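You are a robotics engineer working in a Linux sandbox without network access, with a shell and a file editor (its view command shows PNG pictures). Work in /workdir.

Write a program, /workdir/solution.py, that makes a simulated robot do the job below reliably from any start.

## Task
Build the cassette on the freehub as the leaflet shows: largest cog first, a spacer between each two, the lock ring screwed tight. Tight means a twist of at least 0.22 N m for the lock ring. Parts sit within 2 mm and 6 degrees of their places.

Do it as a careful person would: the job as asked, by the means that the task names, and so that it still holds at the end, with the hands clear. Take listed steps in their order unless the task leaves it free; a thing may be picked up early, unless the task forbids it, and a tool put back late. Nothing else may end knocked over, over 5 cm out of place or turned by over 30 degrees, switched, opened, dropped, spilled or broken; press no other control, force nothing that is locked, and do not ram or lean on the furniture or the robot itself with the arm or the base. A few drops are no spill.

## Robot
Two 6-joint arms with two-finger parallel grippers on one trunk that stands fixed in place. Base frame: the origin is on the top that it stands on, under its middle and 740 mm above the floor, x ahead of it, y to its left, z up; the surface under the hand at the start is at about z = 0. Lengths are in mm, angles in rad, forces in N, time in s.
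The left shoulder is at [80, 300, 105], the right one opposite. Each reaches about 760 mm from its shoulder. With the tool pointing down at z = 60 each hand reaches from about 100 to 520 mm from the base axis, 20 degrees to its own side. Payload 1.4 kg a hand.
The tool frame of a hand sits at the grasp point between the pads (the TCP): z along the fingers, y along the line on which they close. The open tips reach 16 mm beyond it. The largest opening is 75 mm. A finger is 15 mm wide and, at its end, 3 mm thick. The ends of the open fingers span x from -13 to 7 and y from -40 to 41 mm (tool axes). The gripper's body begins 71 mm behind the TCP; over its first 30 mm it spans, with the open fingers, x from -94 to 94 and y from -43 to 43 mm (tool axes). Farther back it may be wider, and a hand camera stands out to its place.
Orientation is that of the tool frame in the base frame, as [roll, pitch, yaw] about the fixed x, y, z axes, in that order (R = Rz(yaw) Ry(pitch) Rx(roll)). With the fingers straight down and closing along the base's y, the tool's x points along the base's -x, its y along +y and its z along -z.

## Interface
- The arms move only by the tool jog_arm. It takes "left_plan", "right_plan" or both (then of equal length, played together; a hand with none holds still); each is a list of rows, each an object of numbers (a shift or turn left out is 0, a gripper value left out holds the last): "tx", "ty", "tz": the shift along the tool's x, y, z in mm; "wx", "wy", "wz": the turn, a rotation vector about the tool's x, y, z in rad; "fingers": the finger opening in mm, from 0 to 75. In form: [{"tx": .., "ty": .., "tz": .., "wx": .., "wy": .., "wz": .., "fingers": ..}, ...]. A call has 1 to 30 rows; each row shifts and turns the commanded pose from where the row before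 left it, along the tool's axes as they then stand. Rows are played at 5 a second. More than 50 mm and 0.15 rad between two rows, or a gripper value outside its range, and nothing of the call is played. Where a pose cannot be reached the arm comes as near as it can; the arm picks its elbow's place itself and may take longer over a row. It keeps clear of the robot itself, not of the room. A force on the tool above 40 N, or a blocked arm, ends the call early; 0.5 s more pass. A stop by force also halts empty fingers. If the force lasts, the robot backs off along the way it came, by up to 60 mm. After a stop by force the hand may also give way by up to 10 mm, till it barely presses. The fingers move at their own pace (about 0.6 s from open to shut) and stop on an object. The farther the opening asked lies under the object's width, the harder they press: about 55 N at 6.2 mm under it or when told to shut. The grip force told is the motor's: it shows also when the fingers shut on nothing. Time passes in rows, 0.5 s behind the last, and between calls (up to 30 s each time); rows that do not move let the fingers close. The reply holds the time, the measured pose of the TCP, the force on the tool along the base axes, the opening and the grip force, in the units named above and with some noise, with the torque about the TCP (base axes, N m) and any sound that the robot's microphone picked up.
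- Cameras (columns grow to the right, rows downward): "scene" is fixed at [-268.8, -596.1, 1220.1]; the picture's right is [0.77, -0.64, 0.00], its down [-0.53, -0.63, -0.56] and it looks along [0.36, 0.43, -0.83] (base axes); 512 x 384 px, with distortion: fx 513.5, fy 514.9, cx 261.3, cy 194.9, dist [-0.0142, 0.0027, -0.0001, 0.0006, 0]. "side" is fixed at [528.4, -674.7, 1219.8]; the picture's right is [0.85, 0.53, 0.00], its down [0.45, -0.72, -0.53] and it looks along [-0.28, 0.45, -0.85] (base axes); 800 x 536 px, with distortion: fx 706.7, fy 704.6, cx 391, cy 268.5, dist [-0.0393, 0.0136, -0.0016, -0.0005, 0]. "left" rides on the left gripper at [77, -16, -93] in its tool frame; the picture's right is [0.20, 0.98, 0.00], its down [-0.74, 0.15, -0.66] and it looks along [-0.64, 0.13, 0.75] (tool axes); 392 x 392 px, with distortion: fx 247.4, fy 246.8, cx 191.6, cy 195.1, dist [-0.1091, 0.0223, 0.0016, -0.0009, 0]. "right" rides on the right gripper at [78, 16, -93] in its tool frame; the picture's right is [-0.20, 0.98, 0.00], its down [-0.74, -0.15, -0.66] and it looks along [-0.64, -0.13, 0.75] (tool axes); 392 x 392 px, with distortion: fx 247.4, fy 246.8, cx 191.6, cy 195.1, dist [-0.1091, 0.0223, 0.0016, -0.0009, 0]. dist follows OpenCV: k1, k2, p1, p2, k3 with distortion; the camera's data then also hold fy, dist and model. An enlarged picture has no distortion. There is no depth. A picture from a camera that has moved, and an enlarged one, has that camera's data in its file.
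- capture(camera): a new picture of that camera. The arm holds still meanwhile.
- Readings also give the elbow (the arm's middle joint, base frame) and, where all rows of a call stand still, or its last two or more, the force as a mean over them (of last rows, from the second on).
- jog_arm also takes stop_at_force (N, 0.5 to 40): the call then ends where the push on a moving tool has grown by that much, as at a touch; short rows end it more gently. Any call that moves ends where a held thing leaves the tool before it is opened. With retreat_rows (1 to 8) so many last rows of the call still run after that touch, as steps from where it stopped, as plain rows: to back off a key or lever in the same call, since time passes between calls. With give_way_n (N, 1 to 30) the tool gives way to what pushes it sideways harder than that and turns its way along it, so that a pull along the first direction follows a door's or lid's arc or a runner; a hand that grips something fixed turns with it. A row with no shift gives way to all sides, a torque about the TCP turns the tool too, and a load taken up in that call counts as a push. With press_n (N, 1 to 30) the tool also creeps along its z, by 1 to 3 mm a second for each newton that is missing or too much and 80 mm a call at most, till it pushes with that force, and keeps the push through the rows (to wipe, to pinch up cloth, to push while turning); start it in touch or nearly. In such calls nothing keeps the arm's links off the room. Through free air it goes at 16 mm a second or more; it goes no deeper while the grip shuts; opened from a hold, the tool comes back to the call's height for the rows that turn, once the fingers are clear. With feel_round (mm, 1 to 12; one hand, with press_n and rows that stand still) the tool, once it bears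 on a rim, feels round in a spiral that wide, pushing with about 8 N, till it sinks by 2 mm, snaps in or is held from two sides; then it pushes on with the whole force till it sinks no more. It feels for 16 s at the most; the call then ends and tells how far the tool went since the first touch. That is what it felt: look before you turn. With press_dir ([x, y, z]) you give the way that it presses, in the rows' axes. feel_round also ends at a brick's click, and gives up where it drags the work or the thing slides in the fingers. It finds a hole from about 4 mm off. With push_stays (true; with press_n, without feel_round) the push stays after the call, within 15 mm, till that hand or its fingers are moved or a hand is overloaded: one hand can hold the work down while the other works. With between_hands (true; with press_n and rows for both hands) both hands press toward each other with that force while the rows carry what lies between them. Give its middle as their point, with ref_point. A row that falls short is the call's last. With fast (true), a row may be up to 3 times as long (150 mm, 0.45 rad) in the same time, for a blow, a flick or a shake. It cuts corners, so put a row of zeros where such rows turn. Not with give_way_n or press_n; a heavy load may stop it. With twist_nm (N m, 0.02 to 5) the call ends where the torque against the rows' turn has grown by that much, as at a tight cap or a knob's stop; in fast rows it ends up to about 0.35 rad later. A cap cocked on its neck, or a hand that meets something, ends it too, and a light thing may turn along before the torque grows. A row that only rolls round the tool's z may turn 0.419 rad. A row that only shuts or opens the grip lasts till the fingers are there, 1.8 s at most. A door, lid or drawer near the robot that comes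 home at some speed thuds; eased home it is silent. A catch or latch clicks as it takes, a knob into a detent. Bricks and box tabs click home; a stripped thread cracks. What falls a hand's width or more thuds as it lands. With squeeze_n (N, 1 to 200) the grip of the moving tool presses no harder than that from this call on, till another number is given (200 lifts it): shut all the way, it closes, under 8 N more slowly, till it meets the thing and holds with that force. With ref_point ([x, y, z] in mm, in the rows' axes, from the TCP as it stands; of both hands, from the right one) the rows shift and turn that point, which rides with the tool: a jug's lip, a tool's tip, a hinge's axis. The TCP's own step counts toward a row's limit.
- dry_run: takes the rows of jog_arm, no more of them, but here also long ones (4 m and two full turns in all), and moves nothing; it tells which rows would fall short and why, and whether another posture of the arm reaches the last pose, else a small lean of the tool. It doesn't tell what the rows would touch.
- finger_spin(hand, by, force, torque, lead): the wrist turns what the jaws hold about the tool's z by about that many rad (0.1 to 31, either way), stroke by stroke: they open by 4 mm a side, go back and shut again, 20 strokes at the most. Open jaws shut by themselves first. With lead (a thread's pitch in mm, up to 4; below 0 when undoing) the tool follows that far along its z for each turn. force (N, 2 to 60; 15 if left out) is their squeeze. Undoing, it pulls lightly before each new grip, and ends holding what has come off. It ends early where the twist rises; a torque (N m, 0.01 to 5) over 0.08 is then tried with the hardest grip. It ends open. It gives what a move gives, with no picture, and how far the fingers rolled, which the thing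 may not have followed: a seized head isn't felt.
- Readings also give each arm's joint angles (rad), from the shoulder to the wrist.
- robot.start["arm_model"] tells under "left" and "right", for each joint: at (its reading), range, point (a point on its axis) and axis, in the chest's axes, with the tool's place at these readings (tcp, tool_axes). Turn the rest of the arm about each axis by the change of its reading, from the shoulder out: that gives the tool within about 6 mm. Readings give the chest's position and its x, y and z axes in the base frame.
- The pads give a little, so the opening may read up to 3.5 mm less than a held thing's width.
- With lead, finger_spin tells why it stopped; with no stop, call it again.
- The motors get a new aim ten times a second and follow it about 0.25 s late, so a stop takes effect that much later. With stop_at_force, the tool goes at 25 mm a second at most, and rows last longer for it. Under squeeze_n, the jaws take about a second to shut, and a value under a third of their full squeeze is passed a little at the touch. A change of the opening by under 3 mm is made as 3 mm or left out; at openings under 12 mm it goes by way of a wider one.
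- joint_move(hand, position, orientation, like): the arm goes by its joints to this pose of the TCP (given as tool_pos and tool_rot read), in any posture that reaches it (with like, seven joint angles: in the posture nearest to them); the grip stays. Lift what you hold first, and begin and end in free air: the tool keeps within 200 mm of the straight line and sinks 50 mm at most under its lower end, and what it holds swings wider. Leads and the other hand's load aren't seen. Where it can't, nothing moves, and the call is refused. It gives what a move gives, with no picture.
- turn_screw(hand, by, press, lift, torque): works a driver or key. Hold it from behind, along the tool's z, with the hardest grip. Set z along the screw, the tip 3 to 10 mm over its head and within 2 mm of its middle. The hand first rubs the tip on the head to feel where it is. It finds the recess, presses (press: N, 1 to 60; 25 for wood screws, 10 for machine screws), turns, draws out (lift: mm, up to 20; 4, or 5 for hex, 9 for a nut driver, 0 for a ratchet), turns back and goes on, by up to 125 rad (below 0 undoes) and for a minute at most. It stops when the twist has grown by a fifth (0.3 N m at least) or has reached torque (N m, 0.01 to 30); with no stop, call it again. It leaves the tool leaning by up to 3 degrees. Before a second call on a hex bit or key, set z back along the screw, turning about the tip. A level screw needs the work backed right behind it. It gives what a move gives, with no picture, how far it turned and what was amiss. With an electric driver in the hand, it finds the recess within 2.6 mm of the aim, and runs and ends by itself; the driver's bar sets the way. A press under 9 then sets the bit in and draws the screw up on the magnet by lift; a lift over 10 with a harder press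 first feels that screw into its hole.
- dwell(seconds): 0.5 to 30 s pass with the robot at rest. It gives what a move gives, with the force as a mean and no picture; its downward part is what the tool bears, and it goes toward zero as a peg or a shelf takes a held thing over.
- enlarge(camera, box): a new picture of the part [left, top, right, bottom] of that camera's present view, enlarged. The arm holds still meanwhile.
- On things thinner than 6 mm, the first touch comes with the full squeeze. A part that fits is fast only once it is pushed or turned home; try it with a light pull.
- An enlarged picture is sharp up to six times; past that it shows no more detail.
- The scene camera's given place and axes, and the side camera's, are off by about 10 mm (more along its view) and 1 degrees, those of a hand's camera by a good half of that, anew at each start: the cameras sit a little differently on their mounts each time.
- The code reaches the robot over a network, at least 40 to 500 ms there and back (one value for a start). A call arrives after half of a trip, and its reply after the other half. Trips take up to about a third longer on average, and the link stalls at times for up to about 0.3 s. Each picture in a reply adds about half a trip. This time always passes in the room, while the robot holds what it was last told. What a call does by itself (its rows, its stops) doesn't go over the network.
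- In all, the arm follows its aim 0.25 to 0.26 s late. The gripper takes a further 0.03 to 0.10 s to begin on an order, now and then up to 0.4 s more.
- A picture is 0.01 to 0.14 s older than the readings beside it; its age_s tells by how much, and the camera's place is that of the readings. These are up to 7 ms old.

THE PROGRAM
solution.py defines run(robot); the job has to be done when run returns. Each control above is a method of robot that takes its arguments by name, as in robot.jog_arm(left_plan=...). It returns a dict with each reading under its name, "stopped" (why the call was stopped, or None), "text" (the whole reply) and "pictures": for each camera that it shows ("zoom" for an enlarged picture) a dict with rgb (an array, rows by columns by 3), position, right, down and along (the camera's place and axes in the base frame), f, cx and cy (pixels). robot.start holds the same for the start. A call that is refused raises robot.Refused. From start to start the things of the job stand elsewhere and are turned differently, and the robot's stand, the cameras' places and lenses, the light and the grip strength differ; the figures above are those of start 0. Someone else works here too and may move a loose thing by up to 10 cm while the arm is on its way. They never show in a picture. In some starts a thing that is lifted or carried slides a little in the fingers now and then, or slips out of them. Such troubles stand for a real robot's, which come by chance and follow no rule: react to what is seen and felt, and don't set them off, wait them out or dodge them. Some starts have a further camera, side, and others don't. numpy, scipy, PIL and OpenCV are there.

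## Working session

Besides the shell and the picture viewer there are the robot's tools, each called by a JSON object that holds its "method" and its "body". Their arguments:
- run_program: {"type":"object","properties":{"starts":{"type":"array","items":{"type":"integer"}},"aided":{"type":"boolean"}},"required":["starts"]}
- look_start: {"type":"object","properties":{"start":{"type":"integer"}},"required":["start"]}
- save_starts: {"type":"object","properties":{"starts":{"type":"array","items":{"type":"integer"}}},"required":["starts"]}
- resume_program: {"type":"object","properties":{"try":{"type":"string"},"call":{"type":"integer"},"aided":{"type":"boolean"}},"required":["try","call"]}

Start 0 reads:
clock: 0.0
left_tool_pos: [396.6, 295.8, 128.0]
left_tool_rot: [-3.135, -0.005, -3.14]
left_contact_force: [0.2, 0.7, 0.3]
left_wrist_torque: [0.04, 0.01, -0.01]
left_gripper_width: 75.0
left_grasp_force: 0.0
left_joint angles: [0.009, 0.433, 0.0, 1.285, 1.429, 1.564, 0.009]
left_elbow: [190.9, 299.1, 344.7]
right_tool_pos: [396.7, -295.4, 126.7]
right_tool_rot: [3.134, -0.009, -3.142]
right_contact_force: [-1.0, 0.4, 0.1]
right_wrist_torque: [0.03, 0.0, 0.03]
right_gripper_width: 75.0
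right_grasp_force: 0.1
right_joint angles: [0.009, 0.435, 0.0, 1.288, 1.426, 1.564, 0.009]
right_elbow: [191.2, -299.1, 344.0]
chest position: [-0.0, 0.1, 105.0]
chest axes: [[1.0, 0.0, 0.0], [0.0, 1.0, 0.0], [0.0, 0.0, 1.0]]
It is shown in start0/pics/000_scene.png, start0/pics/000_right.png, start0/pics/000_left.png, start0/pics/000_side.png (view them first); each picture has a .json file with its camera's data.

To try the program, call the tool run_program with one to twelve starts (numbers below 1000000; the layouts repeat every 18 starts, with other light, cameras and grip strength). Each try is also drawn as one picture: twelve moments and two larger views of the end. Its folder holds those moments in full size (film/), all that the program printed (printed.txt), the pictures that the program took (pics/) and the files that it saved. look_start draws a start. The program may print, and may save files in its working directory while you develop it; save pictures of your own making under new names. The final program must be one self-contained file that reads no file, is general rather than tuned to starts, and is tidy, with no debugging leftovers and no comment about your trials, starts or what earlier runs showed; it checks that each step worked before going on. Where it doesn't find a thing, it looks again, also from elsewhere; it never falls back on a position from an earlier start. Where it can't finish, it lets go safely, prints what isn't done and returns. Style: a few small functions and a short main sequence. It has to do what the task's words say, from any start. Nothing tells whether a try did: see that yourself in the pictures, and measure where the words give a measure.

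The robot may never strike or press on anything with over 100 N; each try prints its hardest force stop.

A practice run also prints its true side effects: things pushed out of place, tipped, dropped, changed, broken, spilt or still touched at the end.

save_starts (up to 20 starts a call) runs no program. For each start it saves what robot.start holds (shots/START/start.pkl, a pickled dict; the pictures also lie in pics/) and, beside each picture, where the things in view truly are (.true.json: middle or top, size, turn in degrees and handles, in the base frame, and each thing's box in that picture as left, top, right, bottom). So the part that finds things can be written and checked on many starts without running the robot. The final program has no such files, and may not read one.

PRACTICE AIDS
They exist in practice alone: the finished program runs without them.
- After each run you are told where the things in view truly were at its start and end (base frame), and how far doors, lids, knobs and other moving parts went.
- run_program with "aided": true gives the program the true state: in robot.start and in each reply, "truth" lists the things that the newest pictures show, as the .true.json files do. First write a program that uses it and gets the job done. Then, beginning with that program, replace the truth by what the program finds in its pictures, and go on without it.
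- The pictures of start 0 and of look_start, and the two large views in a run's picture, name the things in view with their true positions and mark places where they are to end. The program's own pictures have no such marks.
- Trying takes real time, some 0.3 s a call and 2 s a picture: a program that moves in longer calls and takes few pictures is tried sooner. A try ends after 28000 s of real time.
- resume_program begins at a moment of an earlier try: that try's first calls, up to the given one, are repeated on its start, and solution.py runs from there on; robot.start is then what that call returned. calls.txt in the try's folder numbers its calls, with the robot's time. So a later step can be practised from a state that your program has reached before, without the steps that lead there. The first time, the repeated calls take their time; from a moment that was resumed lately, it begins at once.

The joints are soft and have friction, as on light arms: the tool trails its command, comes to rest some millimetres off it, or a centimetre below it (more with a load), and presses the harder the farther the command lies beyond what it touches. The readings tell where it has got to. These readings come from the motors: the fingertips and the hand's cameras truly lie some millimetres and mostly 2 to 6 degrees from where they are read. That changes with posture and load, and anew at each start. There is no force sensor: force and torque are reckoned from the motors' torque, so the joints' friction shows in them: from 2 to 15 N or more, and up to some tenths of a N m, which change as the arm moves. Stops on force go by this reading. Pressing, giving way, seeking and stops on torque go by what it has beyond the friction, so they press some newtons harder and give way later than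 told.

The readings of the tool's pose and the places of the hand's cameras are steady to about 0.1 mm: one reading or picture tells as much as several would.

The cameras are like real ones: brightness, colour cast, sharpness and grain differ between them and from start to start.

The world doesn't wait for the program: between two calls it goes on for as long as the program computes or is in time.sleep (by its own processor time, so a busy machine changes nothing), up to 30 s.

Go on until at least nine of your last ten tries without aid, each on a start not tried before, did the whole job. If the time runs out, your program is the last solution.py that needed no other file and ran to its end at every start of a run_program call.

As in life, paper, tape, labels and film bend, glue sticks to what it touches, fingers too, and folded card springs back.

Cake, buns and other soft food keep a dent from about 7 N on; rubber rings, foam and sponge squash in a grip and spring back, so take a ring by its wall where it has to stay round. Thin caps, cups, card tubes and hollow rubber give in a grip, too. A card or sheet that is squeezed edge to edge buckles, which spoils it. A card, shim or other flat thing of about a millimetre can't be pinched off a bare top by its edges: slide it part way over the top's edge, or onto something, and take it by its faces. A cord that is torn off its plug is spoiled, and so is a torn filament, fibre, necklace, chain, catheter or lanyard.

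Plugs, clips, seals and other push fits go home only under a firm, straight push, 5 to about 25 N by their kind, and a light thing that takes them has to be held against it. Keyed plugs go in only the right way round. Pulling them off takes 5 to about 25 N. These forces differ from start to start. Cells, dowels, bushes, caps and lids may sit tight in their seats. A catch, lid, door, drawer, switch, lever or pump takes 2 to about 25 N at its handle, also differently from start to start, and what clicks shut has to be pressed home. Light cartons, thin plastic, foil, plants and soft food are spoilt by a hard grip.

```bash
cd /workdir; ls -laR . | head -50; cat start0/pics/*.json; nproc; free -g; python3 -c "import cv2, scipy, numpy; print(cv2.__version__, scipy.__version__, numpy.__version__)"
```

```text
.:
total 16
drwxr-xr-x  4 agent agent 4096 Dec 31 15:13 .
drwxr-xr-x 22 root  root  4096 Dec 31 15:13 ..
drwxr-xr-x  2 agent agent 4096 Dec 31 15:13 pics
drwxr-xr-x  3 agent agent 4096 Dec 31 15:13 start0

./pics:
total 8
drwxr-xr-x 2 agent agent 4096 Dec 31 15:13 .
drwxr-xr-x 4 agent agent 4096 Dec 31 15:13 ..

./start0:
total 12
drwxr-xr-x 3 agent agent 4096 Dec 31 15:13 .
drwxr-xr-x 4 agent agent 4096 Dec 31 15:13 ..
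drwxr-xr-x 2 agent agent 4096 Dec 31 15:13 pics

./start0/pics:
total 1308
drwxr-xr-x 2 agent agent   4096 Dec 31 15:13 .
drwxr-xr-x 3 agent agent   4096 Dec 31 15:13 ..
-rw-r--r-- 1 agent agent    274 Jan  1  1970 000_left.json
-rw-r--r-- 1 agent agent 164592 Jan  1  1970 000_left.png
-rw-r--r-- 1 agent agent    275 Jan  1  1970 000_right.json
-rw-r--r-- 1 agent agent 192013 Jan  1  1970 000_right.png
-rw-r--r-- 1 agent agent    276 Jan  1  1970 000_scene.json
-rw-r--r-- 1 agent agent 303315 Jan  1  1970 000_scene.png
-rw-r--r-- 1 agent agent    271 Jan  1  1970 000_side.json
-rw-r--r-- 1 agent agent 645992 Jan  1  1970 000_side.png
{"position": [320.9, 279.9, 221.3], "right": [-0.2046, 0.9789, -0.0056], "down": [0.742, 0.1589, 0.6513], "along": [0.6384, 0.1292, -0.7588], "f": 247.4, "cx": 191.6, "cy": 195.1, "fy": 246.8, "dist": [-0.1091, 0.0223, 0.0016, -0.0009, 0], "model": "radial", "age_s": 0.105}{"position": [320.7, -280.2, 220.4], "right": [0.202, 0.9793, 0.0052], "down": [0.7438, -0.1569, 0.6497], "along": [0.6372, -0.1274, -0.7601], "f": 247.4, "cx": 191.6, "cy": 195.1, "fy": 246.8, "dist": [-0.1091, 0.0223, 0.0016, -0.0009, 0], "model": "radial", "age_s": 0.109}{"position": [-268.8, -596.1, 1220.1], "right": [0.7653, -0.6436, 0.0], "down": [-0.5313, -0.6318, -0.5645], "along": [0.3633, 0.432, -0.8255], "f": 513.5, "cx": 261.3, "cy": 194.9, "fy": 514.9, "dist": [-0.0142, 0.0027, -0.0001, 0.0006, 0], "model": "radial", "age_s": 0.133}{"position": [528.4, -674.7, 1219.8], "right": [0.848, 0.53, 0.0], "down": [0.4484, -0.7175, -0.533], "along": [-0.2825, 0.452, -0.8461], "f": 706.7, "cx": 391.0, "cy": 268.5, "fy": 704.6, "dist": [-0.0393, 0.0136, -0.0016, -0.0005, 0], "model": "radial", "age_s": 0.129}2
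               total        used        free      shared  buff/cache   available
Mem:               3           0           3           0           0           3
Swap:              0           0           0
4.12.0 1.16.1 2.3.5
```

View /workdir/start0/pics/000_scene.png

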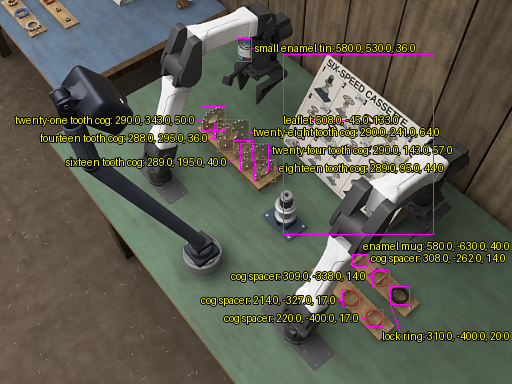

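View /workdir/start0/pics/000_side.png

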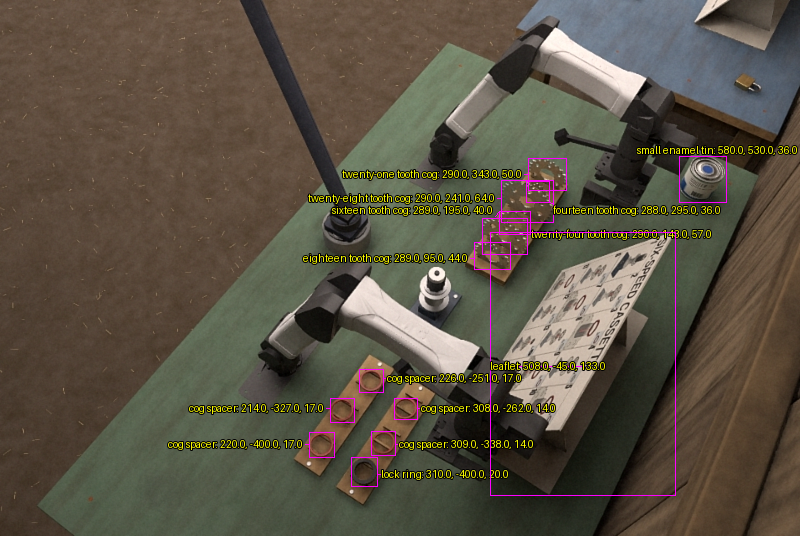

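View /workdir/start0/pics/000_left.png

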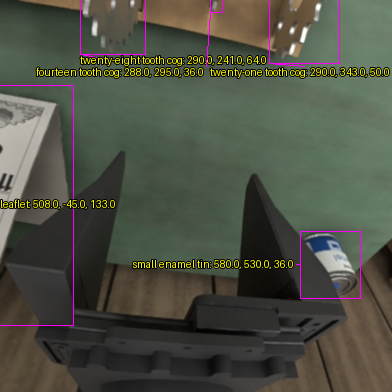

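View /workdir/start0/pics/000_right.png

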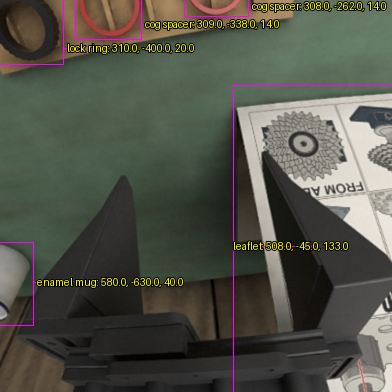

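{"method": "save_starts", "body": {"starts": [0,1,2,3,4,5,6,7,8,9,10,11,12,13,14,15,16,17]}}

```text
shots/0: start.pkl, pics/000_scene.true.json, pics/000_right.true.json, pics/000_left.true.json, pics/000_side.true.json
shots/1: start.pkl, pics/000_scene.true.json, pics/000_right.true.json, pics/000_left.true.json, pics/000_side.true.json
shots/2: start.pkl, pics/000_scene.true.json, pics/000_right.true.json, pics/000_left.true.json, pics/000_side.true.json
shots/3: start.pkl, pics/000_scene.true.json, pics/000_right.true.json, pics/000_left.true.json, pics/000_side.true.json
shots/4: start.pkl, pics/000_scene.true.json, pics/000_right.true.json, pics/000_left.true.json, pics/000_side.true.json
shots/5: start.pkl, pics/000_scene.true.json, pics/000_right.true.json, pics/000_left.true.json, pics/000_side.true.json
shots/6: start.pkl, pics/000_scene.true.json, pics/000_right.true.json, pics/000_left.true.json, pics/000_side.true.json
shots/7: start.pkl, pics/000_scene.true.json, pics/000_right.true.json, pics/000_left.true.json, pics/000_side.true.json
shots/8: start.pkl, pics/000_scene.true.json, pics/000_right.true.json, pics/000_left.true.json, pics/000_side.true.json
shots/9: start.pkl, pics/000_scene.true.json, pics/000_right.true.json, pics/000_left.true.json, pics/000_side.true.json
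shots/10: start.pkl, pics/000_scene.true.json, pics/000_right.true.json, pics/000_left.true.json, pics/000_side.true.json
shots/11: start.pkl, pics/000_scene.true.json, pics/000_right.true.json, pics/000_left.true.json, pics/000_side.true.json
shots/12: start.pkl, pics/000_scene.true.json, pics/000_right.true.json, pics/000_left.true.json, pics/000_side.true.json
shots/13: start.pkl, pics/000_scene.true.json, pics/000_right.true.json, pics/000_left.true.json, pics/000_side.true.json
shots/14: start.pkl, pics/000_scene.true.json, pics/000_right.true.json, pics/000_left.true.json, pics/000_side.true.json
shots/15: start.pkl, pics/000_scene.true.json, pics/000_right.true.json, pics/000_left.true.json, pics/000_side.true.json
shots/16: start.pkl, pics/000_scene.true.json, pics/000_right.true.json, pics/000_left.true.json, pics/000_side.true.json
shots/17: start.pkl, pics/000_scene.true.json, pics/000_right.true.json, pics/000_left.true.json, pics/000_side.true.json
```

```bash
cd /workdir; ls shots/0 shots/0/pics; cat shots/0/pics/000_side.true.json; echo; python3 -c "
import pickle
s=pickle.load(open('shots/0/start.pkl','rb'))
for k,v in s.items():
    if k=='pictures':
        for c,p in v.items(): print(c,{a:(b if a!='rgb' else b.shape) for a,b in p.items()})
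    else: print(k,v)
"
```

```text
shots/0:
pics
start.pkl

shots/0/pics:
000_left.json
000_left.png
000_left.true.json
000_right.json
000_right.png
000_right.true.json
000_scene.json
000_scene.png
000_scene.true.json
000_side.json
000_side.png
000_side.true.json
{"time_s": 0.0, "things": [{"name": "twenty-eight tooth cog", "centre": [290.0, 241.0, 64.0], "size": [117.0, 117.0, 2.0], "yaw": 90.0, "tilt": 94, "foot_top_z": [6.0, 123.0], "box": [501, 180, 553, 222]}, {"name": "cog spacer", "centre": [226.0, -251.0, 17.0], "size": [43.0, 43.0, 4.0], "yaw": -93.0, "tilt": 0, "foot_top_z": [15.0, 19.0], "box": [359, 369, 383, 392]}, {"name": "twenty-four tooth cog", "centre": [290.0, 143.0, 57.0], "size": [101.0, 101.0, 2.0], "yaw": 90.0, "tilt": 92, "foot_top_z": [6.0, 107.0], "box": [482, 218, 527, 254]}, {"name": "cog spacer", "centre": [214.0, -327.0, 17.0], "size": [43.0, 43.0, 4.0], "yaw": -90.0, "tilt": 2, "foot_top_z": [14.0, 19.0], "box": [330, 398, 354, 422]}, {"name": "twenty-one tooth cog", "centre": [290.0, 343.0, 50.0], "size": [89.0, 89.0, 2.0], "yaw": 90.0, "tilt": 92, "foot_top_z": [6.0, 95.0], "box": [528, 158, 566, 190]}, {"name": "cog spacer", "centre": [220.0, -400.0, 17.0], "size": [43.0, 43.0, 4.0], "yaw": -90.0, "tilt": 0, "foot_top_z": [15.0, 19.0], "box": [309, 432, 334, 457]}, {"name": "eighteen tooth cog", "centre": [289.0, 95.0, 44.0], "size": [77.0, 77.0, 2.0], "yaw": 0.0, "tilt": 90, "foot_top_z": [5.0, 84.0], "box": [474, 242, 510, 269]}, {"name": "cog spacer", "centre": [308.0, -262.0, 14.0], "size": [43.0, 43.0, 4.0], "yaw": -87.0, "tilt": 10, "foot_top_z": [7.0, 20.0], "box": [394, 398, 417, 419]}, {"name": "sixteen tooth cog", "centre": [289.0, 195.0, 40.0], "size": [69.0, 69.0, 2.0], "yaw": 0.0, "tilt": 90, "foot_top_z": [5.0, 76.0], "box":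 [499, 211, 530, 234]}, {"name": "cog spacer", "centre": [309.0, -338.0, 14.0], "size": [43.0, 43.0, 4.0], "yaw": -90.0, "tilt": 10, "foot_top_z": [8.0, 19.0], "box": [371, 431, 395, 455]}, {"name": "fourteen tooth cog", "centre": [288.0, 295.0, 36.0], "size": [61.0, 61.0, 2.0], "yaw": 0.0, "tilt": 90, "foot_top_z": [4.0, 68.0], "box": [526, 181, 549, 202]}, {"name": "lock ring", "centre": [310.0, -400.0, 20.0], "size": [45.0, 45.0, 10.0], "yaw": -90.0, "tilt": 0, "foot_top_z": [15.0, 25.0], "box": [351, 457, 377, 486]}, {"name": "leaflet", "centre": [508.0, -45.0, 133.0], "size": [420.0, 193.0, 265.0], "yaw": -92.0, "tilt": 0, "foot_top_z": [0.0, 265.0], "box": [490, 232, 675, 495]}, {"name": "small enamel tin", "centre": [580.0, 530.0, 36.0], "size": [74.0, 74.0, 72.0], "yaw": -110.0, "tilt": 0, "foot_top_z": [0.0, 72.0], "box": [679, 156, 726, 202]}, {"name": "enamel mug", "centre": [580.0, -630.0, 40.0], "size": [118.0, 86.0, 80.0], "yaw": -76.0, "tilt": 0, "foot_top_z": [0.0, 80.0], "handles": [[594.0, -685.0, 51.0]]}]}
stopped None
text clock: 0.0
left_tool_pos: [396.6, 295.8, 128.0]
left_tool_rot: [-3.135, -0.005, -3.14]
left_contact_force: [0.2, 0.7, 0.3]
left_wrist_torque: [0.04, 0.01, -0.01]
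left_gripper_width: 75.0
left_grasp_force: 0.0
left_joint angles: [0.009, 0.433, 0.0, 1.285, 1.429, 1.564, 0.009]
left_elbow: [190.9, 299.1, 344.7]
right_tool_pos: [396.7, -295.4, 126.7]
right_tool_rot: [3.134, -0.009, -3.142]
right_contact_force: [-1.0, 0.4, 0.1]
right_wrist_torque: [0.03, 0.0, 0.03]
right_gripper_width: 75.0
right_grasp_force: 0.1
right_joint angles: [0.009, 0.435, 0.0, 1.288, 1.426, 1.564, 0.009]
right_elbow: [191.2, -299.1, 344.0]
chest position: [-0.0, 0.1, 105.0]
chest axes: [[1.0, 0.0, 0.0], [0.0, 1.0, 0.0], [0.0, 0.0, 1.0]]
clock 0.0
left_tool_pos [396.6, 295.8, 128.0]
left_tool_rot [-3.135, -0.005, -3.14]
left_contact_force [0.2, 0.7, 0.3]
left_wrist_torque [0.04, 0.01, -0.01]
left_gripper_width 75.0
left_grasp_force 0.0
left_joint angles [0.009, 0.433, 0.0, 1.285, 1.429, 1.564, 0.009]
left_elbow [190.9, 299.1, 344.7]
right_tool_pos [396.7, -295.4, 126.7]
right_tool_rot [3.134, -0.009, -3.142]
right_contact_force [-1.0, 0.4, 0.1]
right_wrist_torque [0.03, 0.0, 0.03]
right_gripper_width 75.0
right_grasp_force 0.1
right_joint angles [0.009, 0.435, 0.0, 1.288, 1.426, 1.564, 0.009]
right_elbow [191.2, -299.1, 344.0]
chest position [-0.0, 0.1, 105.0]
chest axes [[1.0, 0.0, 0.0], [0.0, 1.0, 0.0], [0.0, 0.0, 1.0]]
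scene {'position': array([-268.8, -596.1, 1220.1]), 'right': array([ 0.7653, -0.6436,  0.    ]), 'down': array([-0.5313, -0.6318, -0.5645]), 'along': array([ 0.3633,  0.432 , -0.8255]), 'f': 513.5, 'cx': 261.3, 'cy': 194.9, 'fy': 514.9, 'dist': array([-0.0142,  0.0027, -0.0001,  0.0006,  0.    ]), 'model': 'radial', 'age_s': 0.133, 'rgb': (384, 512, 3)}
right {'position': array([ 320.7, -280.2,  220.4]), 'right': array([0.202 , 0.9793, 0.0052]), 'down': array([ 0.7438, -0.1569,  0.6497]), 'along': array([ 0.6372, -0.1274, -0.7601]), 'f': 247.4, 'cx': 191.6, 'cy': 195.1, 'fy': 246.8, 'dist': array([-0.1091,  0.0223,  0.0016, -0.0009,  0.    ]), 'model': 'radial', 'age_s': 0.109, 'rgb': (392, 392, 3)}
left {'position': array([320.9, 279.9, 221.3]), 'right': array([-0.2046,  0.9789, -0.0056]), 'down': array([0.742 , 0.1589, 0.6513]), 'along': array([ 0.6384,  0.1292, -0.7588]), 'f': 247.4, 'cx': 191.6, 'cy': 195.1, 'fy': 246.8, 'dist': array([-0.1091,  0.0223,  0.0016, -0.0009,  0.    ]), 'model': 'radial', 'age_s': 0.105, 'rgb': (392, 392, 3)}
side {'position': array([ 528.4, -674.7, 1219.8]), 'right': array([0.848, 0.53 , 0.   ]), 'down': array([ 0.4484, -0.7175, -0.533 ]), 'along': array([-0.2825,  0.452 , -0.8461]), 'f': 706.7, 'cx': 391.0, 'cy': 268.5, 'fy': 704.6, 'dist': array([-0.0393,  0.0136, -0.0016, -0.0005,  0.    ]), 'model': 'radial', 'age_s': 0.129, 'rgb': (536, 800, 3)}
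arm_model {'left': {'at': [0.00803, 0.43319, 0.0, 1.28509, 1.42908, 1.56451, 0.00925], 'range': [[-2.58309, 3.01942], [-1.53589, 2.05949], [0.0, 0.0], [0.03491, 3.05433], [-1.53589, 1.53589], [0.03491, 3.10669], [-2.05949, 2.05949]], 'point': [[60.0, 300.0, -40.9], [80.0, 299.8, 0.0], [80.0, 299.8, 0.0], [190.8, 298.9, 239.7], [442.0, 296.9, 263.0], [481.0, 296.6, 188.8], [441.3, 296.7, 153.7]], 'axis': [[0.0, 0.0, -1.0], [0.0081, 1.0, 0.0], [0.0, 0.0, 0.0], [0.0081, 1.0, 0.0], [0.0081, 1.0, 0.0], [1.0, -0.0081, -0.0057], [0.0057, 0.0062, 1.0]], 'slides': [False, False, False, False, False, False, False], 'tcp': [396.6, 295.8, 23.0], 'tool_axes': [[-1.0, -0.0011, 0.0057], [-0.0011, 1.0, -0.0062], [-0.0057, -0.0062, -1.0]]}, 'right': {'at': [0.0089, 0.43494, 0.0, 1.2877, 1.42663, 1.56329, 0.00855], 'range': [[-2.58309, 3.01942], [-1.53589, 2.05949], [0.0, 0.0], [0.03491, 3.05433], [-1.53589, 1.53589], [0.03491, 3.10669], [-2.05949, 2.05949]], 'point': [[60.0, -300.0, -40.9], [80.0, -299.8, 0.0], [80.0, -299.8, 0.0], [191.2, -298.8, 239.5], [442.5, -296.5, 261.7], [481.4, -296.2, 187.4], [441.6, -296.3, 152.4]], 'axis': [[0.0, 0.0, 1.0], [-0.009, 1.0, 0.0], [0.0, 0.0, 0.0], [-0.009, 1.0, 0.0], [-0.009, 1.0, 0.0], [-0.9999, -0.009, 0.0078], [-0.0079, 0.0075, -0.9999]], 'slides': [False, False, False, False, False, False, False], 'tcp': [396.6, -295.4, 21.7], 'tool_axes': [[-1.0, -0.0004, 0.0079], [-0.0003, 1.0, 0.0075], [-0.0079, 0.0075, -0.9999]]}}
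```

```bash
cd /workdir; python3 -c "
import pickle,json,glob
for i in range(18):
    s=pickle.load(open(f'shots/{i}/start.pkl','rb'))
    print('==',i,list(s['pictures']), s['left_tool_pos'],s['right_tool_pos'], s['pictures']['scene']['position'], s['pictures']['scene']['rgb'].shape, s['pictures']['left']['rgb'].shape,s['pictures']['left']['f'])
    seen={}
    for t in json.load(open(f'shots/{i}/pics/000_scene.true.json'))['things']:
        print('   ',t['name'],t['centre'],t['size'],t['yaw'],t['tilt'], 'box' in t)
" | head -150
python3 -c "
import pickle,numpy as np,cv2
ims=[]
for i in range(18):
    s=pickle.load(open(f'/workdir/shots/{i}/start.pkl','rb'))
    ims.append(cv2.resize(s['pictures']['scene']['rgb'],(512,384)))
for k in range(2):
    m=np.vstack([np.hstack(ims[k*9+r*3:k*9+r*3+3]) for r in range(3)])
    cv2.imwrite(f'/workdir/pics/scenes{k}.png',m[:,:,::-1])
"
```

```text
== 0 ['scene', 'right', 'left', 'side'] [396.6, 295.8, 128.0] [396.7, -295.4, 126.7] [-268.8 -596.1 1220.1] (384, 512, 3) (392, 392, 3) 247.4
    twenty-eight tooth cog [290.0, 241.0, 64.0] [117.0, 117.0, 2.0] 90.0 94 True
    cog spacer [226.0, -251.0, 17.0] [43.0, 43.0, 4.0] -93.0 0 False
    twenty-four tooth cog [290.0, 143.0, 57.0] [101.0, 101.0, 2.0] 90.0 92 True
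    cog spacer [214.0, -327.0, 17.0] [43.0, 43.0, 4.0] -90.0 2 True
    twenty-one tooth cog [290.0, 343.0, 50.0] [89.0, 89.0, 2.0] 90.0 92 True
    cog spacer [220.0, -400.0, 17.0] [43.0, 43.0, 4.0] -90.0 0 True
    eighteen tooth cog [289.0, 95.0, 44.0] [77.0, 77.0, 2.0] 0.0 90 True
    cog spacer [308.0, -262.0, 14.0] [43.0, 43.0, 4.0] -87.0 10 True
    sixteen tooth cog [289.0, 195.0, 40.0] [69.0, 69.0, 2.0] 0.0 90 True
    cog spacer [309.0, -338.0, 14.0] [43.0, 43.0, 4.0] -90.0 10 True
    fourteen tooth cog [288.0, 295.0, 36.0] [61.0, 61.0, 2.0] 0.0 90 True
    lock ring [310.0, -400.0, 20.0] [45.0, 45.0, 10.0] -90.0 0 True
    leaflet [508.0, -45.0, 133.0] [420.0, 193.0, 265.0] -92.0 0 True
    small enamel tin [580.0, 530.0, 36.0] [74.0, 74.0, 72.0] -110.0 0 True
    enamel mug [580.0, -630.0, 40.0] [118.0, 86.0, 80.0] -76.0 0 True
== 1 ['scene', 'right', 'left', 'side'] [396.4, 296.2, 120.9] [396.6, -296.5, 124.4] [ 247.4 1065.8 1508.2] (384, 512, 3) (392, 392, 3) 247.4
    twenty-eight tooth cog [340.0, 343.0, 65.0] [117.0, 117.0, 2.0] 90.0 92 True
    cog spacer [268.0, -160.0, 14.0] [43.0, 43.0, 4.0] -89.0 10 True
    twenty-four tooth cog [340.0, 243.0, 57.0] [101.0, 101.0, 2.0] 90.0 92 True
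    cog spacer [265.0, -234.0, 14.0] [43.0, 43.0, 4.0] -94.0 10 True
    twenty-one tooth cog [340.0, 443.0, 50.0] [89.0, 89.0, 2.0] 90.0 92 True
    cog spacer [270.0, -300.0, 17.0] [43.0, 43.0, 4.0] -90.0 0 True
    eighteen tooth cog [339.0, 195.0, 44.0] [77.0, 77.0, 2.0] 0.0 90 True
    cog spacer [362.0, -150.0, 17.0] [43.0, 43.0, 4.0] -87.0 0 True
    sixteen tooth cog [339.0, 295.0, 40.0] [69.0, 69.0, 2.0] 0.0 90 True
    cog spacer [360.0, -225.0, 17.0] [43.0, 43.0, 4.0] -90.0 0 True
    fourteen tooth cog [338.0, 395.0, 36.0] [61.0, 61.0, 2.0] 0.0 90 True
    lock ring [360.0, -300.0, 20.0] [45.0, 45.0, 10.0] -90.0 0 True
    leaflet [559.0, 13.0, 133.0] [420.0, 193.0, 265.0] -96.0 0 True
    enamel mug [630.0, -530.0, 40.0] [118.0, 86.0, 80.0] -76.0 0 True
    small enamel tin [630.0, 630.0, 36.0] [74.0, 74.0, 72.0] -110.0 0 True
== 2 ['scene', 'right', 'left', 'side'] [396.5, 295.9, 122.3] [397.0, -295.9, 124.9] [-105.1 -278.2  922.7] (384, 512, 3) (392, 392, 3) 247.4
    twenty-eight tooth cog [340.0, 393.0, 65.0] [117.0, 117.0, 2.0] 90.0 92 True
    cog spacer [270.0, -100.0, 17.0] [43.0, 43.0, 4.0] -90.0 0 True
    twenty-four tooth cog [340.0, 293.0, 57.0] [101.0, 101.0, 2.0] 90.0 92 True
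    cog spacer [270.0, -175.0, 17.0] [43.0, 43.0, 4.0] -90.0 0 True
    twenty-one tooth cog [340.0, 493.0, 50.0] [89.0, 89.0, 2.0] 90.0 92 True
    cog spacer [268.0, -238.0, 14.0] [43.0, 43.0, 4.0] -95.0 10 True
    eighteen tooth cog [339.0, 245.0, 44.0] [77.0, 77.0, 2.0] 0.0 90 True
    cog spacer [358.0, -108.0, 17.0] [43.0, 43.0, 4.0] -92.0 0 True
    sixteen tooth cog [339.0, 345.0, 40.0] [69.0, 69.0, 2.0] 0.0 90 True
    cog spacer [359.0, -175.0, 17.0] [43.0, 43.0, 4.0] -88.0 0 True
    fourteen tooth cog [338.0, 445.0, 36.0] [61.0, 61.0, 2.0] 0.0 90 True
    lock ring [360.0, -250.0, 20.0] [45.0, 45.0, 10.0] -90.0 0 True
    leaflet [551.0, 83.0, 133.0] [420.0, 193.0, 265.0] -101.0 0 True
    enamel mug [630.0, -480.0, 40.0] [118.0, 86.0, 80.0] -76.0 0 False
== 3 ['scene', 'right', 'left', 'side'] [396.2, 295.9, 121.3] [397.0, -295.9, 124.5] [-369.1  722.3 1053.4] (384, 512, 3) (392, 392, 3) 247.4
    twenty-eight tooth cog [340.0, 393.0, 65.0] [117.0, 117.0, 2.0] 90.0 92 True
    cog spacer [276.0, -102.0, 17.0] [43.0, 43.0, 4.0] -90.0 0 True
    twenty-four tooth cog [340.0, 293.0, 57.0] [101.0, 101.0, 2.0] 90.0 92 True
    cog spacer [274.0, -184.0, 14.0] [43.0, 43.0, 4.0] -90.0 10 True
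    twenty-one tooth cog [340.0, 493.0, 50.0] [89.0, 89.0, 2.0] 90.0 92 True
    cog spacer [270.0, -250.0, 17.0] [43.0, 43.0, 4.0] -90.0 0 True
    eighteen tooth cog [339.0, 245.0, 44.0] [77.0, 77.0, 2.0] 0.0 90 True
    cog spacer [360.0, -100.0, 17.0] [43.0, 43.0, 4.0] -90.0 0 True
    sixteen tooth cog [339.0, 345.0, 40.0] [69.0, 69.0, 2.0] 0.0 90 True
    cog spacer [363.0, -164.0, 14.0] [43.0, 43.0, 4.0] -89.0 10 True
    fourteen tooth cog [338.0, 445.0, 36.0] [61.0, 61.0, 2.0] 0.0 90 True
    lock ring [360.0, -250.0, 20.0] [45.0, 45.0, 10.0] -90.0 0 True
    leaflet [559.0, 82.0, 133.0] [420.0, 193.0, 265.0] -74.0 0 True
    enamel mug [630.0, -480.0, 40.0] [118.0, 86.0, 80.0] -76.0 0 True
== 4 ['scene', 'right', 'left', 'side'] [396.3, 295.7, 131.3] [397.6, -295.3, 128.5] [ 347.1  910.6 1059.8] (384, 512, 3) (392, 392, 3) 247.4
    twenty-eight tooth cog [340.0, 293.0, 65.0] [117.0, 117.0, 2.0] 90.0 92 True
    cog spacer [269.0, -213.0, 14.0] [43.0, 43.0, 4.0] -81.0 10 True
    twenty-four tooth cog [340.0, 193.0, 57.0] [101.0, 101.0, 2.0] 90.0 92 True
    cog spacer [270.0, -275.0, 17.0] [43.0, 43.0, 4.0] -90.0 0 True
    twenty-one tooth cog [340.0, 393.0, 50.0] [89.0, 89.0, 2.0] 90.0 92 True
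    cog spacer [268.0, -339.0, 14.0] [43.0, 43.0, 4.0] -88.0 10 True
    eighteen tooth cog [339.0, 145.0, 44.0] [77.0, 77.0, 2.0] 0.0 90 True
    cog spacer [360.0, -200.0, 17.0] [43.0, 43.0, 4.0] -104.0 0 True
    sixteen tooth cog [339.0, 245.0, 40.0] [69.0, 69.0, 2.0] 0.0 90 True
    cog spacer [360.0, -275.0, 17.0] [43.0, 43.0, 4.0] -90.0 0 True
    fourteen tooth cog [338.0, 345.0, 36.0] [61.0, 61.0, 2.0] 0.0 90 True
    lock ring [364.0, -349.0, 20.0] [45.0, 45.0, 10.0] -89.0 0 True
    leaflet [535.0, -74.0, 133.0] [420.0, 193.0, 265.0] -91.0 0 True
    enamel mug [630.0, -580.0, 40.0] [118.0, 86.0, 80.0] -76.0 0 True
    small enamel tin [630.0, 580.0, 36.0] [74.0, 74.0, 72.0] -110.0 0 False
== 5 ['scene', 'right', 'left', 'side'] [396.6, 295.3, 130.9] [397.2, -295.3, 128.1] [-291.4  538.6  719.3] (384, 512, 3) (392, 392, 3) 247.4
    twenty-eight tooth cog [340.0, 293.0, 65.0] [117.0, 117.0, 2.0] 90.0 92 True
    cog spacer [270.0, -200.0, 17.0] [43.0, 43.0, 4.0] -90.0 0 True
    twenty-four tooth cog [340.0, 193.0, 57.0] [101.0, 101.0, 2.0] 90.0 92 False
    cog spacer [270.0, -275.0, 17.0] [43.0, 43.0, 4.0] -90.0 0 True
    twenty-one tooth cog [340.0, 393.0, 50.0] [89.0, 89.0, 2.0] 90.0 92 True
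    cog spacer [270.0, -350.0, 17.0] [43.0, 43.0, 4.0] -90.0 0 True
    eighteen tooth cog [339.0, 145.0, 44.0] [77.0, 77.0, 2.0] 0.0 90 True
    cog spacer [357.0, -209.0, 14.0] [43.0, 43.0, 4.0] -96.0 10 True
    sixteen tooth cog [339.0, 245.0, 40.0] [69.0, 69.0, 2.0] 0.0 90 True
    cog spacer [356.0, -275.0, 17.0] [43.0, 43.0, 4.0] -95.0 0 True
    fourteen tooth cog [338.0, 345.0, 36.0] [61.0, 61.0, 2.0] 0.0 90 True
    lock ring [355.0, -352.0, 20.0] [45.0, 45.0, 10.0] -88.0 0 True
    leaflet [507.0, -79.0, 133.0] [420.0, 193.0, 265.0] -87.0 0 True
    enamel mug [630.0, -580.0, 40.0] [118.0, 86.0, 80.0] -76.0 0 True
    small enamel tin [630.0, 580.0, 36.0] [74.0, 74.0, 72.0] -110.0 0 False
== 6 ['scene', 'right', 'left', 'side'] [398.2, 295.9, 128.2] [397.1, -295.4, 123.8] [ 299.9 1177.7 1406.6] (384, 512, 3) (392, 392, 3) 247.4
    twenty-eight tooth cog [340.0, 343.0, 65.0] [117.0, 117.0, 2.0] 90.0 92 True
    cog spacer [267.0, -161.0, 14.0] [43.0, 43.0, 4.0] -94.0 10 True
    twenty-four tooth cog [340.0, 243.0, 57.0] [101.0, 101.0, 2.0] 90.0 92 True
    cog spacer [266.0, -235.0, 14.0] [43.0, 43.0, 4.0] -86.0 10 True
    twenty-one tooth cog [340.0, 443.0, 50.0] [89.0, 89.0, 2.0] 90.0 92 True
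    cog spacer [270.0, -300.0, 17.0] [43.0, 43.0, 4.0] -90.0 0 True
    eighteen tooth cog [339.0, 195.0, 44.0] [77.0, 77.0, 2.0] 0.0 90 True
    cog spacer [354.0, -161.0, 14.0] [43.0, 43.0, 4.0] -90.0 10 True
    sixteen tooth cog [339.0, 295.0, 40.0] [69.0, 69.0, 2.0] 0.0 90 True
    cog spacer [360.0, -225.0, 17.0] [43.0, 43.0, 4.0] -90.0 0 True
    fourteen tooth cog [338.0, 395.0, 36.0] [61.0, 61.0, 2.0] 0.0 90 True
    lock ring [360.0, -300.0, 20.0] [45.0, 45.0, 10.0] -90.0 0 True
    leaflet [584.0, 112.0, 133.0] [420.0, 193.0, 265.0] -93.0 0 True
    enamel mug [630.0, -530.0, 40.0] [118.0, 86.0, 80.0] -76.0 0 True
    small enamel tin [630.0, 630.0, 36.0] [74.0, 74.0, 72.0] -110.0 0 True
== 7 ['scene', 'right', 'left', 'side'] [396.6, 295.9, 131.1] [396.0, -295.7, 128.3] [-402.6 -676.2 1017.4] (384, 512, 3) (392, 392, 3) 247.4
    twenty-eight tooth cog [340.0, 293.0, 65.0] [117.0, 117.0, 2.0] 90.0 92 True
    cog spacer [264.0, -207.0, 15.0] [43.0, 43.0, 4.0] -91.0 15 False
    twenty-four tooth cog [340.0, 193.0, 57.0] [101.0, 101.0, 2.0] 90.0 92 True
    cog spacer [272.0, -273.0, 17.0] [43.0, 43.0, 4.0] -90.0 0 True
    twenty-one tooth cog [340.0, 393.0, 50.0] [89.0, 89.0, 2.0] 90.0 92 True
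    cog spacer [274.0, -342.0, 15.0] [43.0, 43.0, 4.0] -91.0 14 True
    eighteen tooth cog [339.0, 145.0, 44.0] [77.0, 77.0, 2.0] 0.0 90 True
    cog spacer [360.0, -200.0, 17.0] [43.0, 43.0, 4.0] -90.0 0 True
    sixteen tooth cog [339.0, 245.0, 40.0] [69.0, 69.0, 2.0] 0.0 90 True
    cog spacer [360.0, -275.0, 17.0] [43.0, 43.0, 4.0] -90.0 0 True
    fourteen tooth cog [338.0, 345.0, 36.0] [61.0, 61.0, 2.0] 0.0 90 True
    lock ring [359.0, -340.0, 19.0] [45.0, 45.0, 10.0] -92.0 16 True
    leaflet [526.0, 94.0, 133.0] [420.0, 193.0, 265.0] -92.0 0 True
    enamel mug [630.0, -580.0, 40.0] [118.0, 86.0, 80.0] -76.0 0 True
    small enamel tin [630.0, 580.0, 36.0] [74.0, 74.0, 72.0] -110.0 0 True
== 8 ['scene', 'right', 'left', 'side'] [395.8, 295.6, 130.1] [392.4, -295.9, 128.1] [ 88.4 633.  771.8] (384, 512, 3) (392, 392, 3) 247.4
    twenty-eight tooth cog [340.0, 243.0, 65.0] [117.0, 117.0, 2.0] 90.0 92 True
    cog spacer [270.0, -263.0, 15.0] [43.0, 43.0, 4.0] -90.0 6 True
    twenty-four tooth cog [340.0, 143.0, 57.0] [101.0, 101.0, 2.0] 90.0 92 True
    cog spacer [270.0, -325.0, 17.0] [43.0, 43.0, 4.0] -90.0 0 True
    twenty-one tooth cog [340.0, 343.0, 50.0] [89.0, 89.0, 2.0] 90.0 92 True
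    cog spacer [270.0, -400.0, 17.0] [43.0, 43.0, 4.0] -90.0 0 True
    eighteen tooth cog [339.0, 95.0, 44.0] [77.0, 77.0, 2.0] 0.0 90 True
    cog spacer [360.0, -250.0, 17.0] [43.0, 43.0, 4.0] -90.0 0 True
    sixteen tooth cog [339.0, 195.0, 40.0] [69.0, 69.0, 2.0] 0.0 90 True
    cog spacer [365.0, -326.0, 17.0] [43.0, 43.0, 4.0] -90.0 0 True
    fourteen tooth cog [338.0, 295.0, 36.0] [61.0, 61.0, 2.0] 0.0 90 True
    lock ring [360.0, -400.0, 20.0] [45.0, 45.0, 10.0] -90.0 0 True
    leaflet [556.0, -56.0, 133.0] [420.0, 193.0, 265.0] -96.0 0 True
    small enamel tin [630.0, 530.0, 36.0] [74.0, 74.0, 72.0] -110.0 0 False
    enamel mug [630.0, -630.0, 40.0] [118.0, 86.0, 80.0] -76.0 0 True
== 9 ['scene', 'right', 'left', 'side'] [397.8, 295.3, 121.3] [397.4, -295.7, 124.6] [-170.8  701.8  643.4] (384, 512, 3) (392, 392, 3) 247.4
    twenty-eight tooth cog [340.0, 343.0, 65.0] [117.0, 117.0, 2.0] 90.0 92 True
    cog spacer [266.0, -163.0, 14.0] [43.0, 43.0, 4.0] -87.0 10 True
    twenty-four tooth cog [340.0, 243.0, 57.0] [101.0, 101.0, 2.0] 90.0 92 True
    cog spacer [266.0, -225.0, 17.0] [43.0, 43.0, 4.0] -92.0 0 True
    twenty-one tooth cog [340.0, 443.0, 50.0] [89.0, 89.0, 2.0] 90.0 92 True
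    cog spacer [270.0, -300.0, 17.0] [43.0, 43.0, 4.0] -90.0 0 True
    eighteen tooth cog [339.0, 195.0, 44.0] [77.0, 77.0, 2.0] 0.0 90 TrueException ignored on flushing sys.stdout:
BrokenPipeError: [Errno 32] Broken pipe
```

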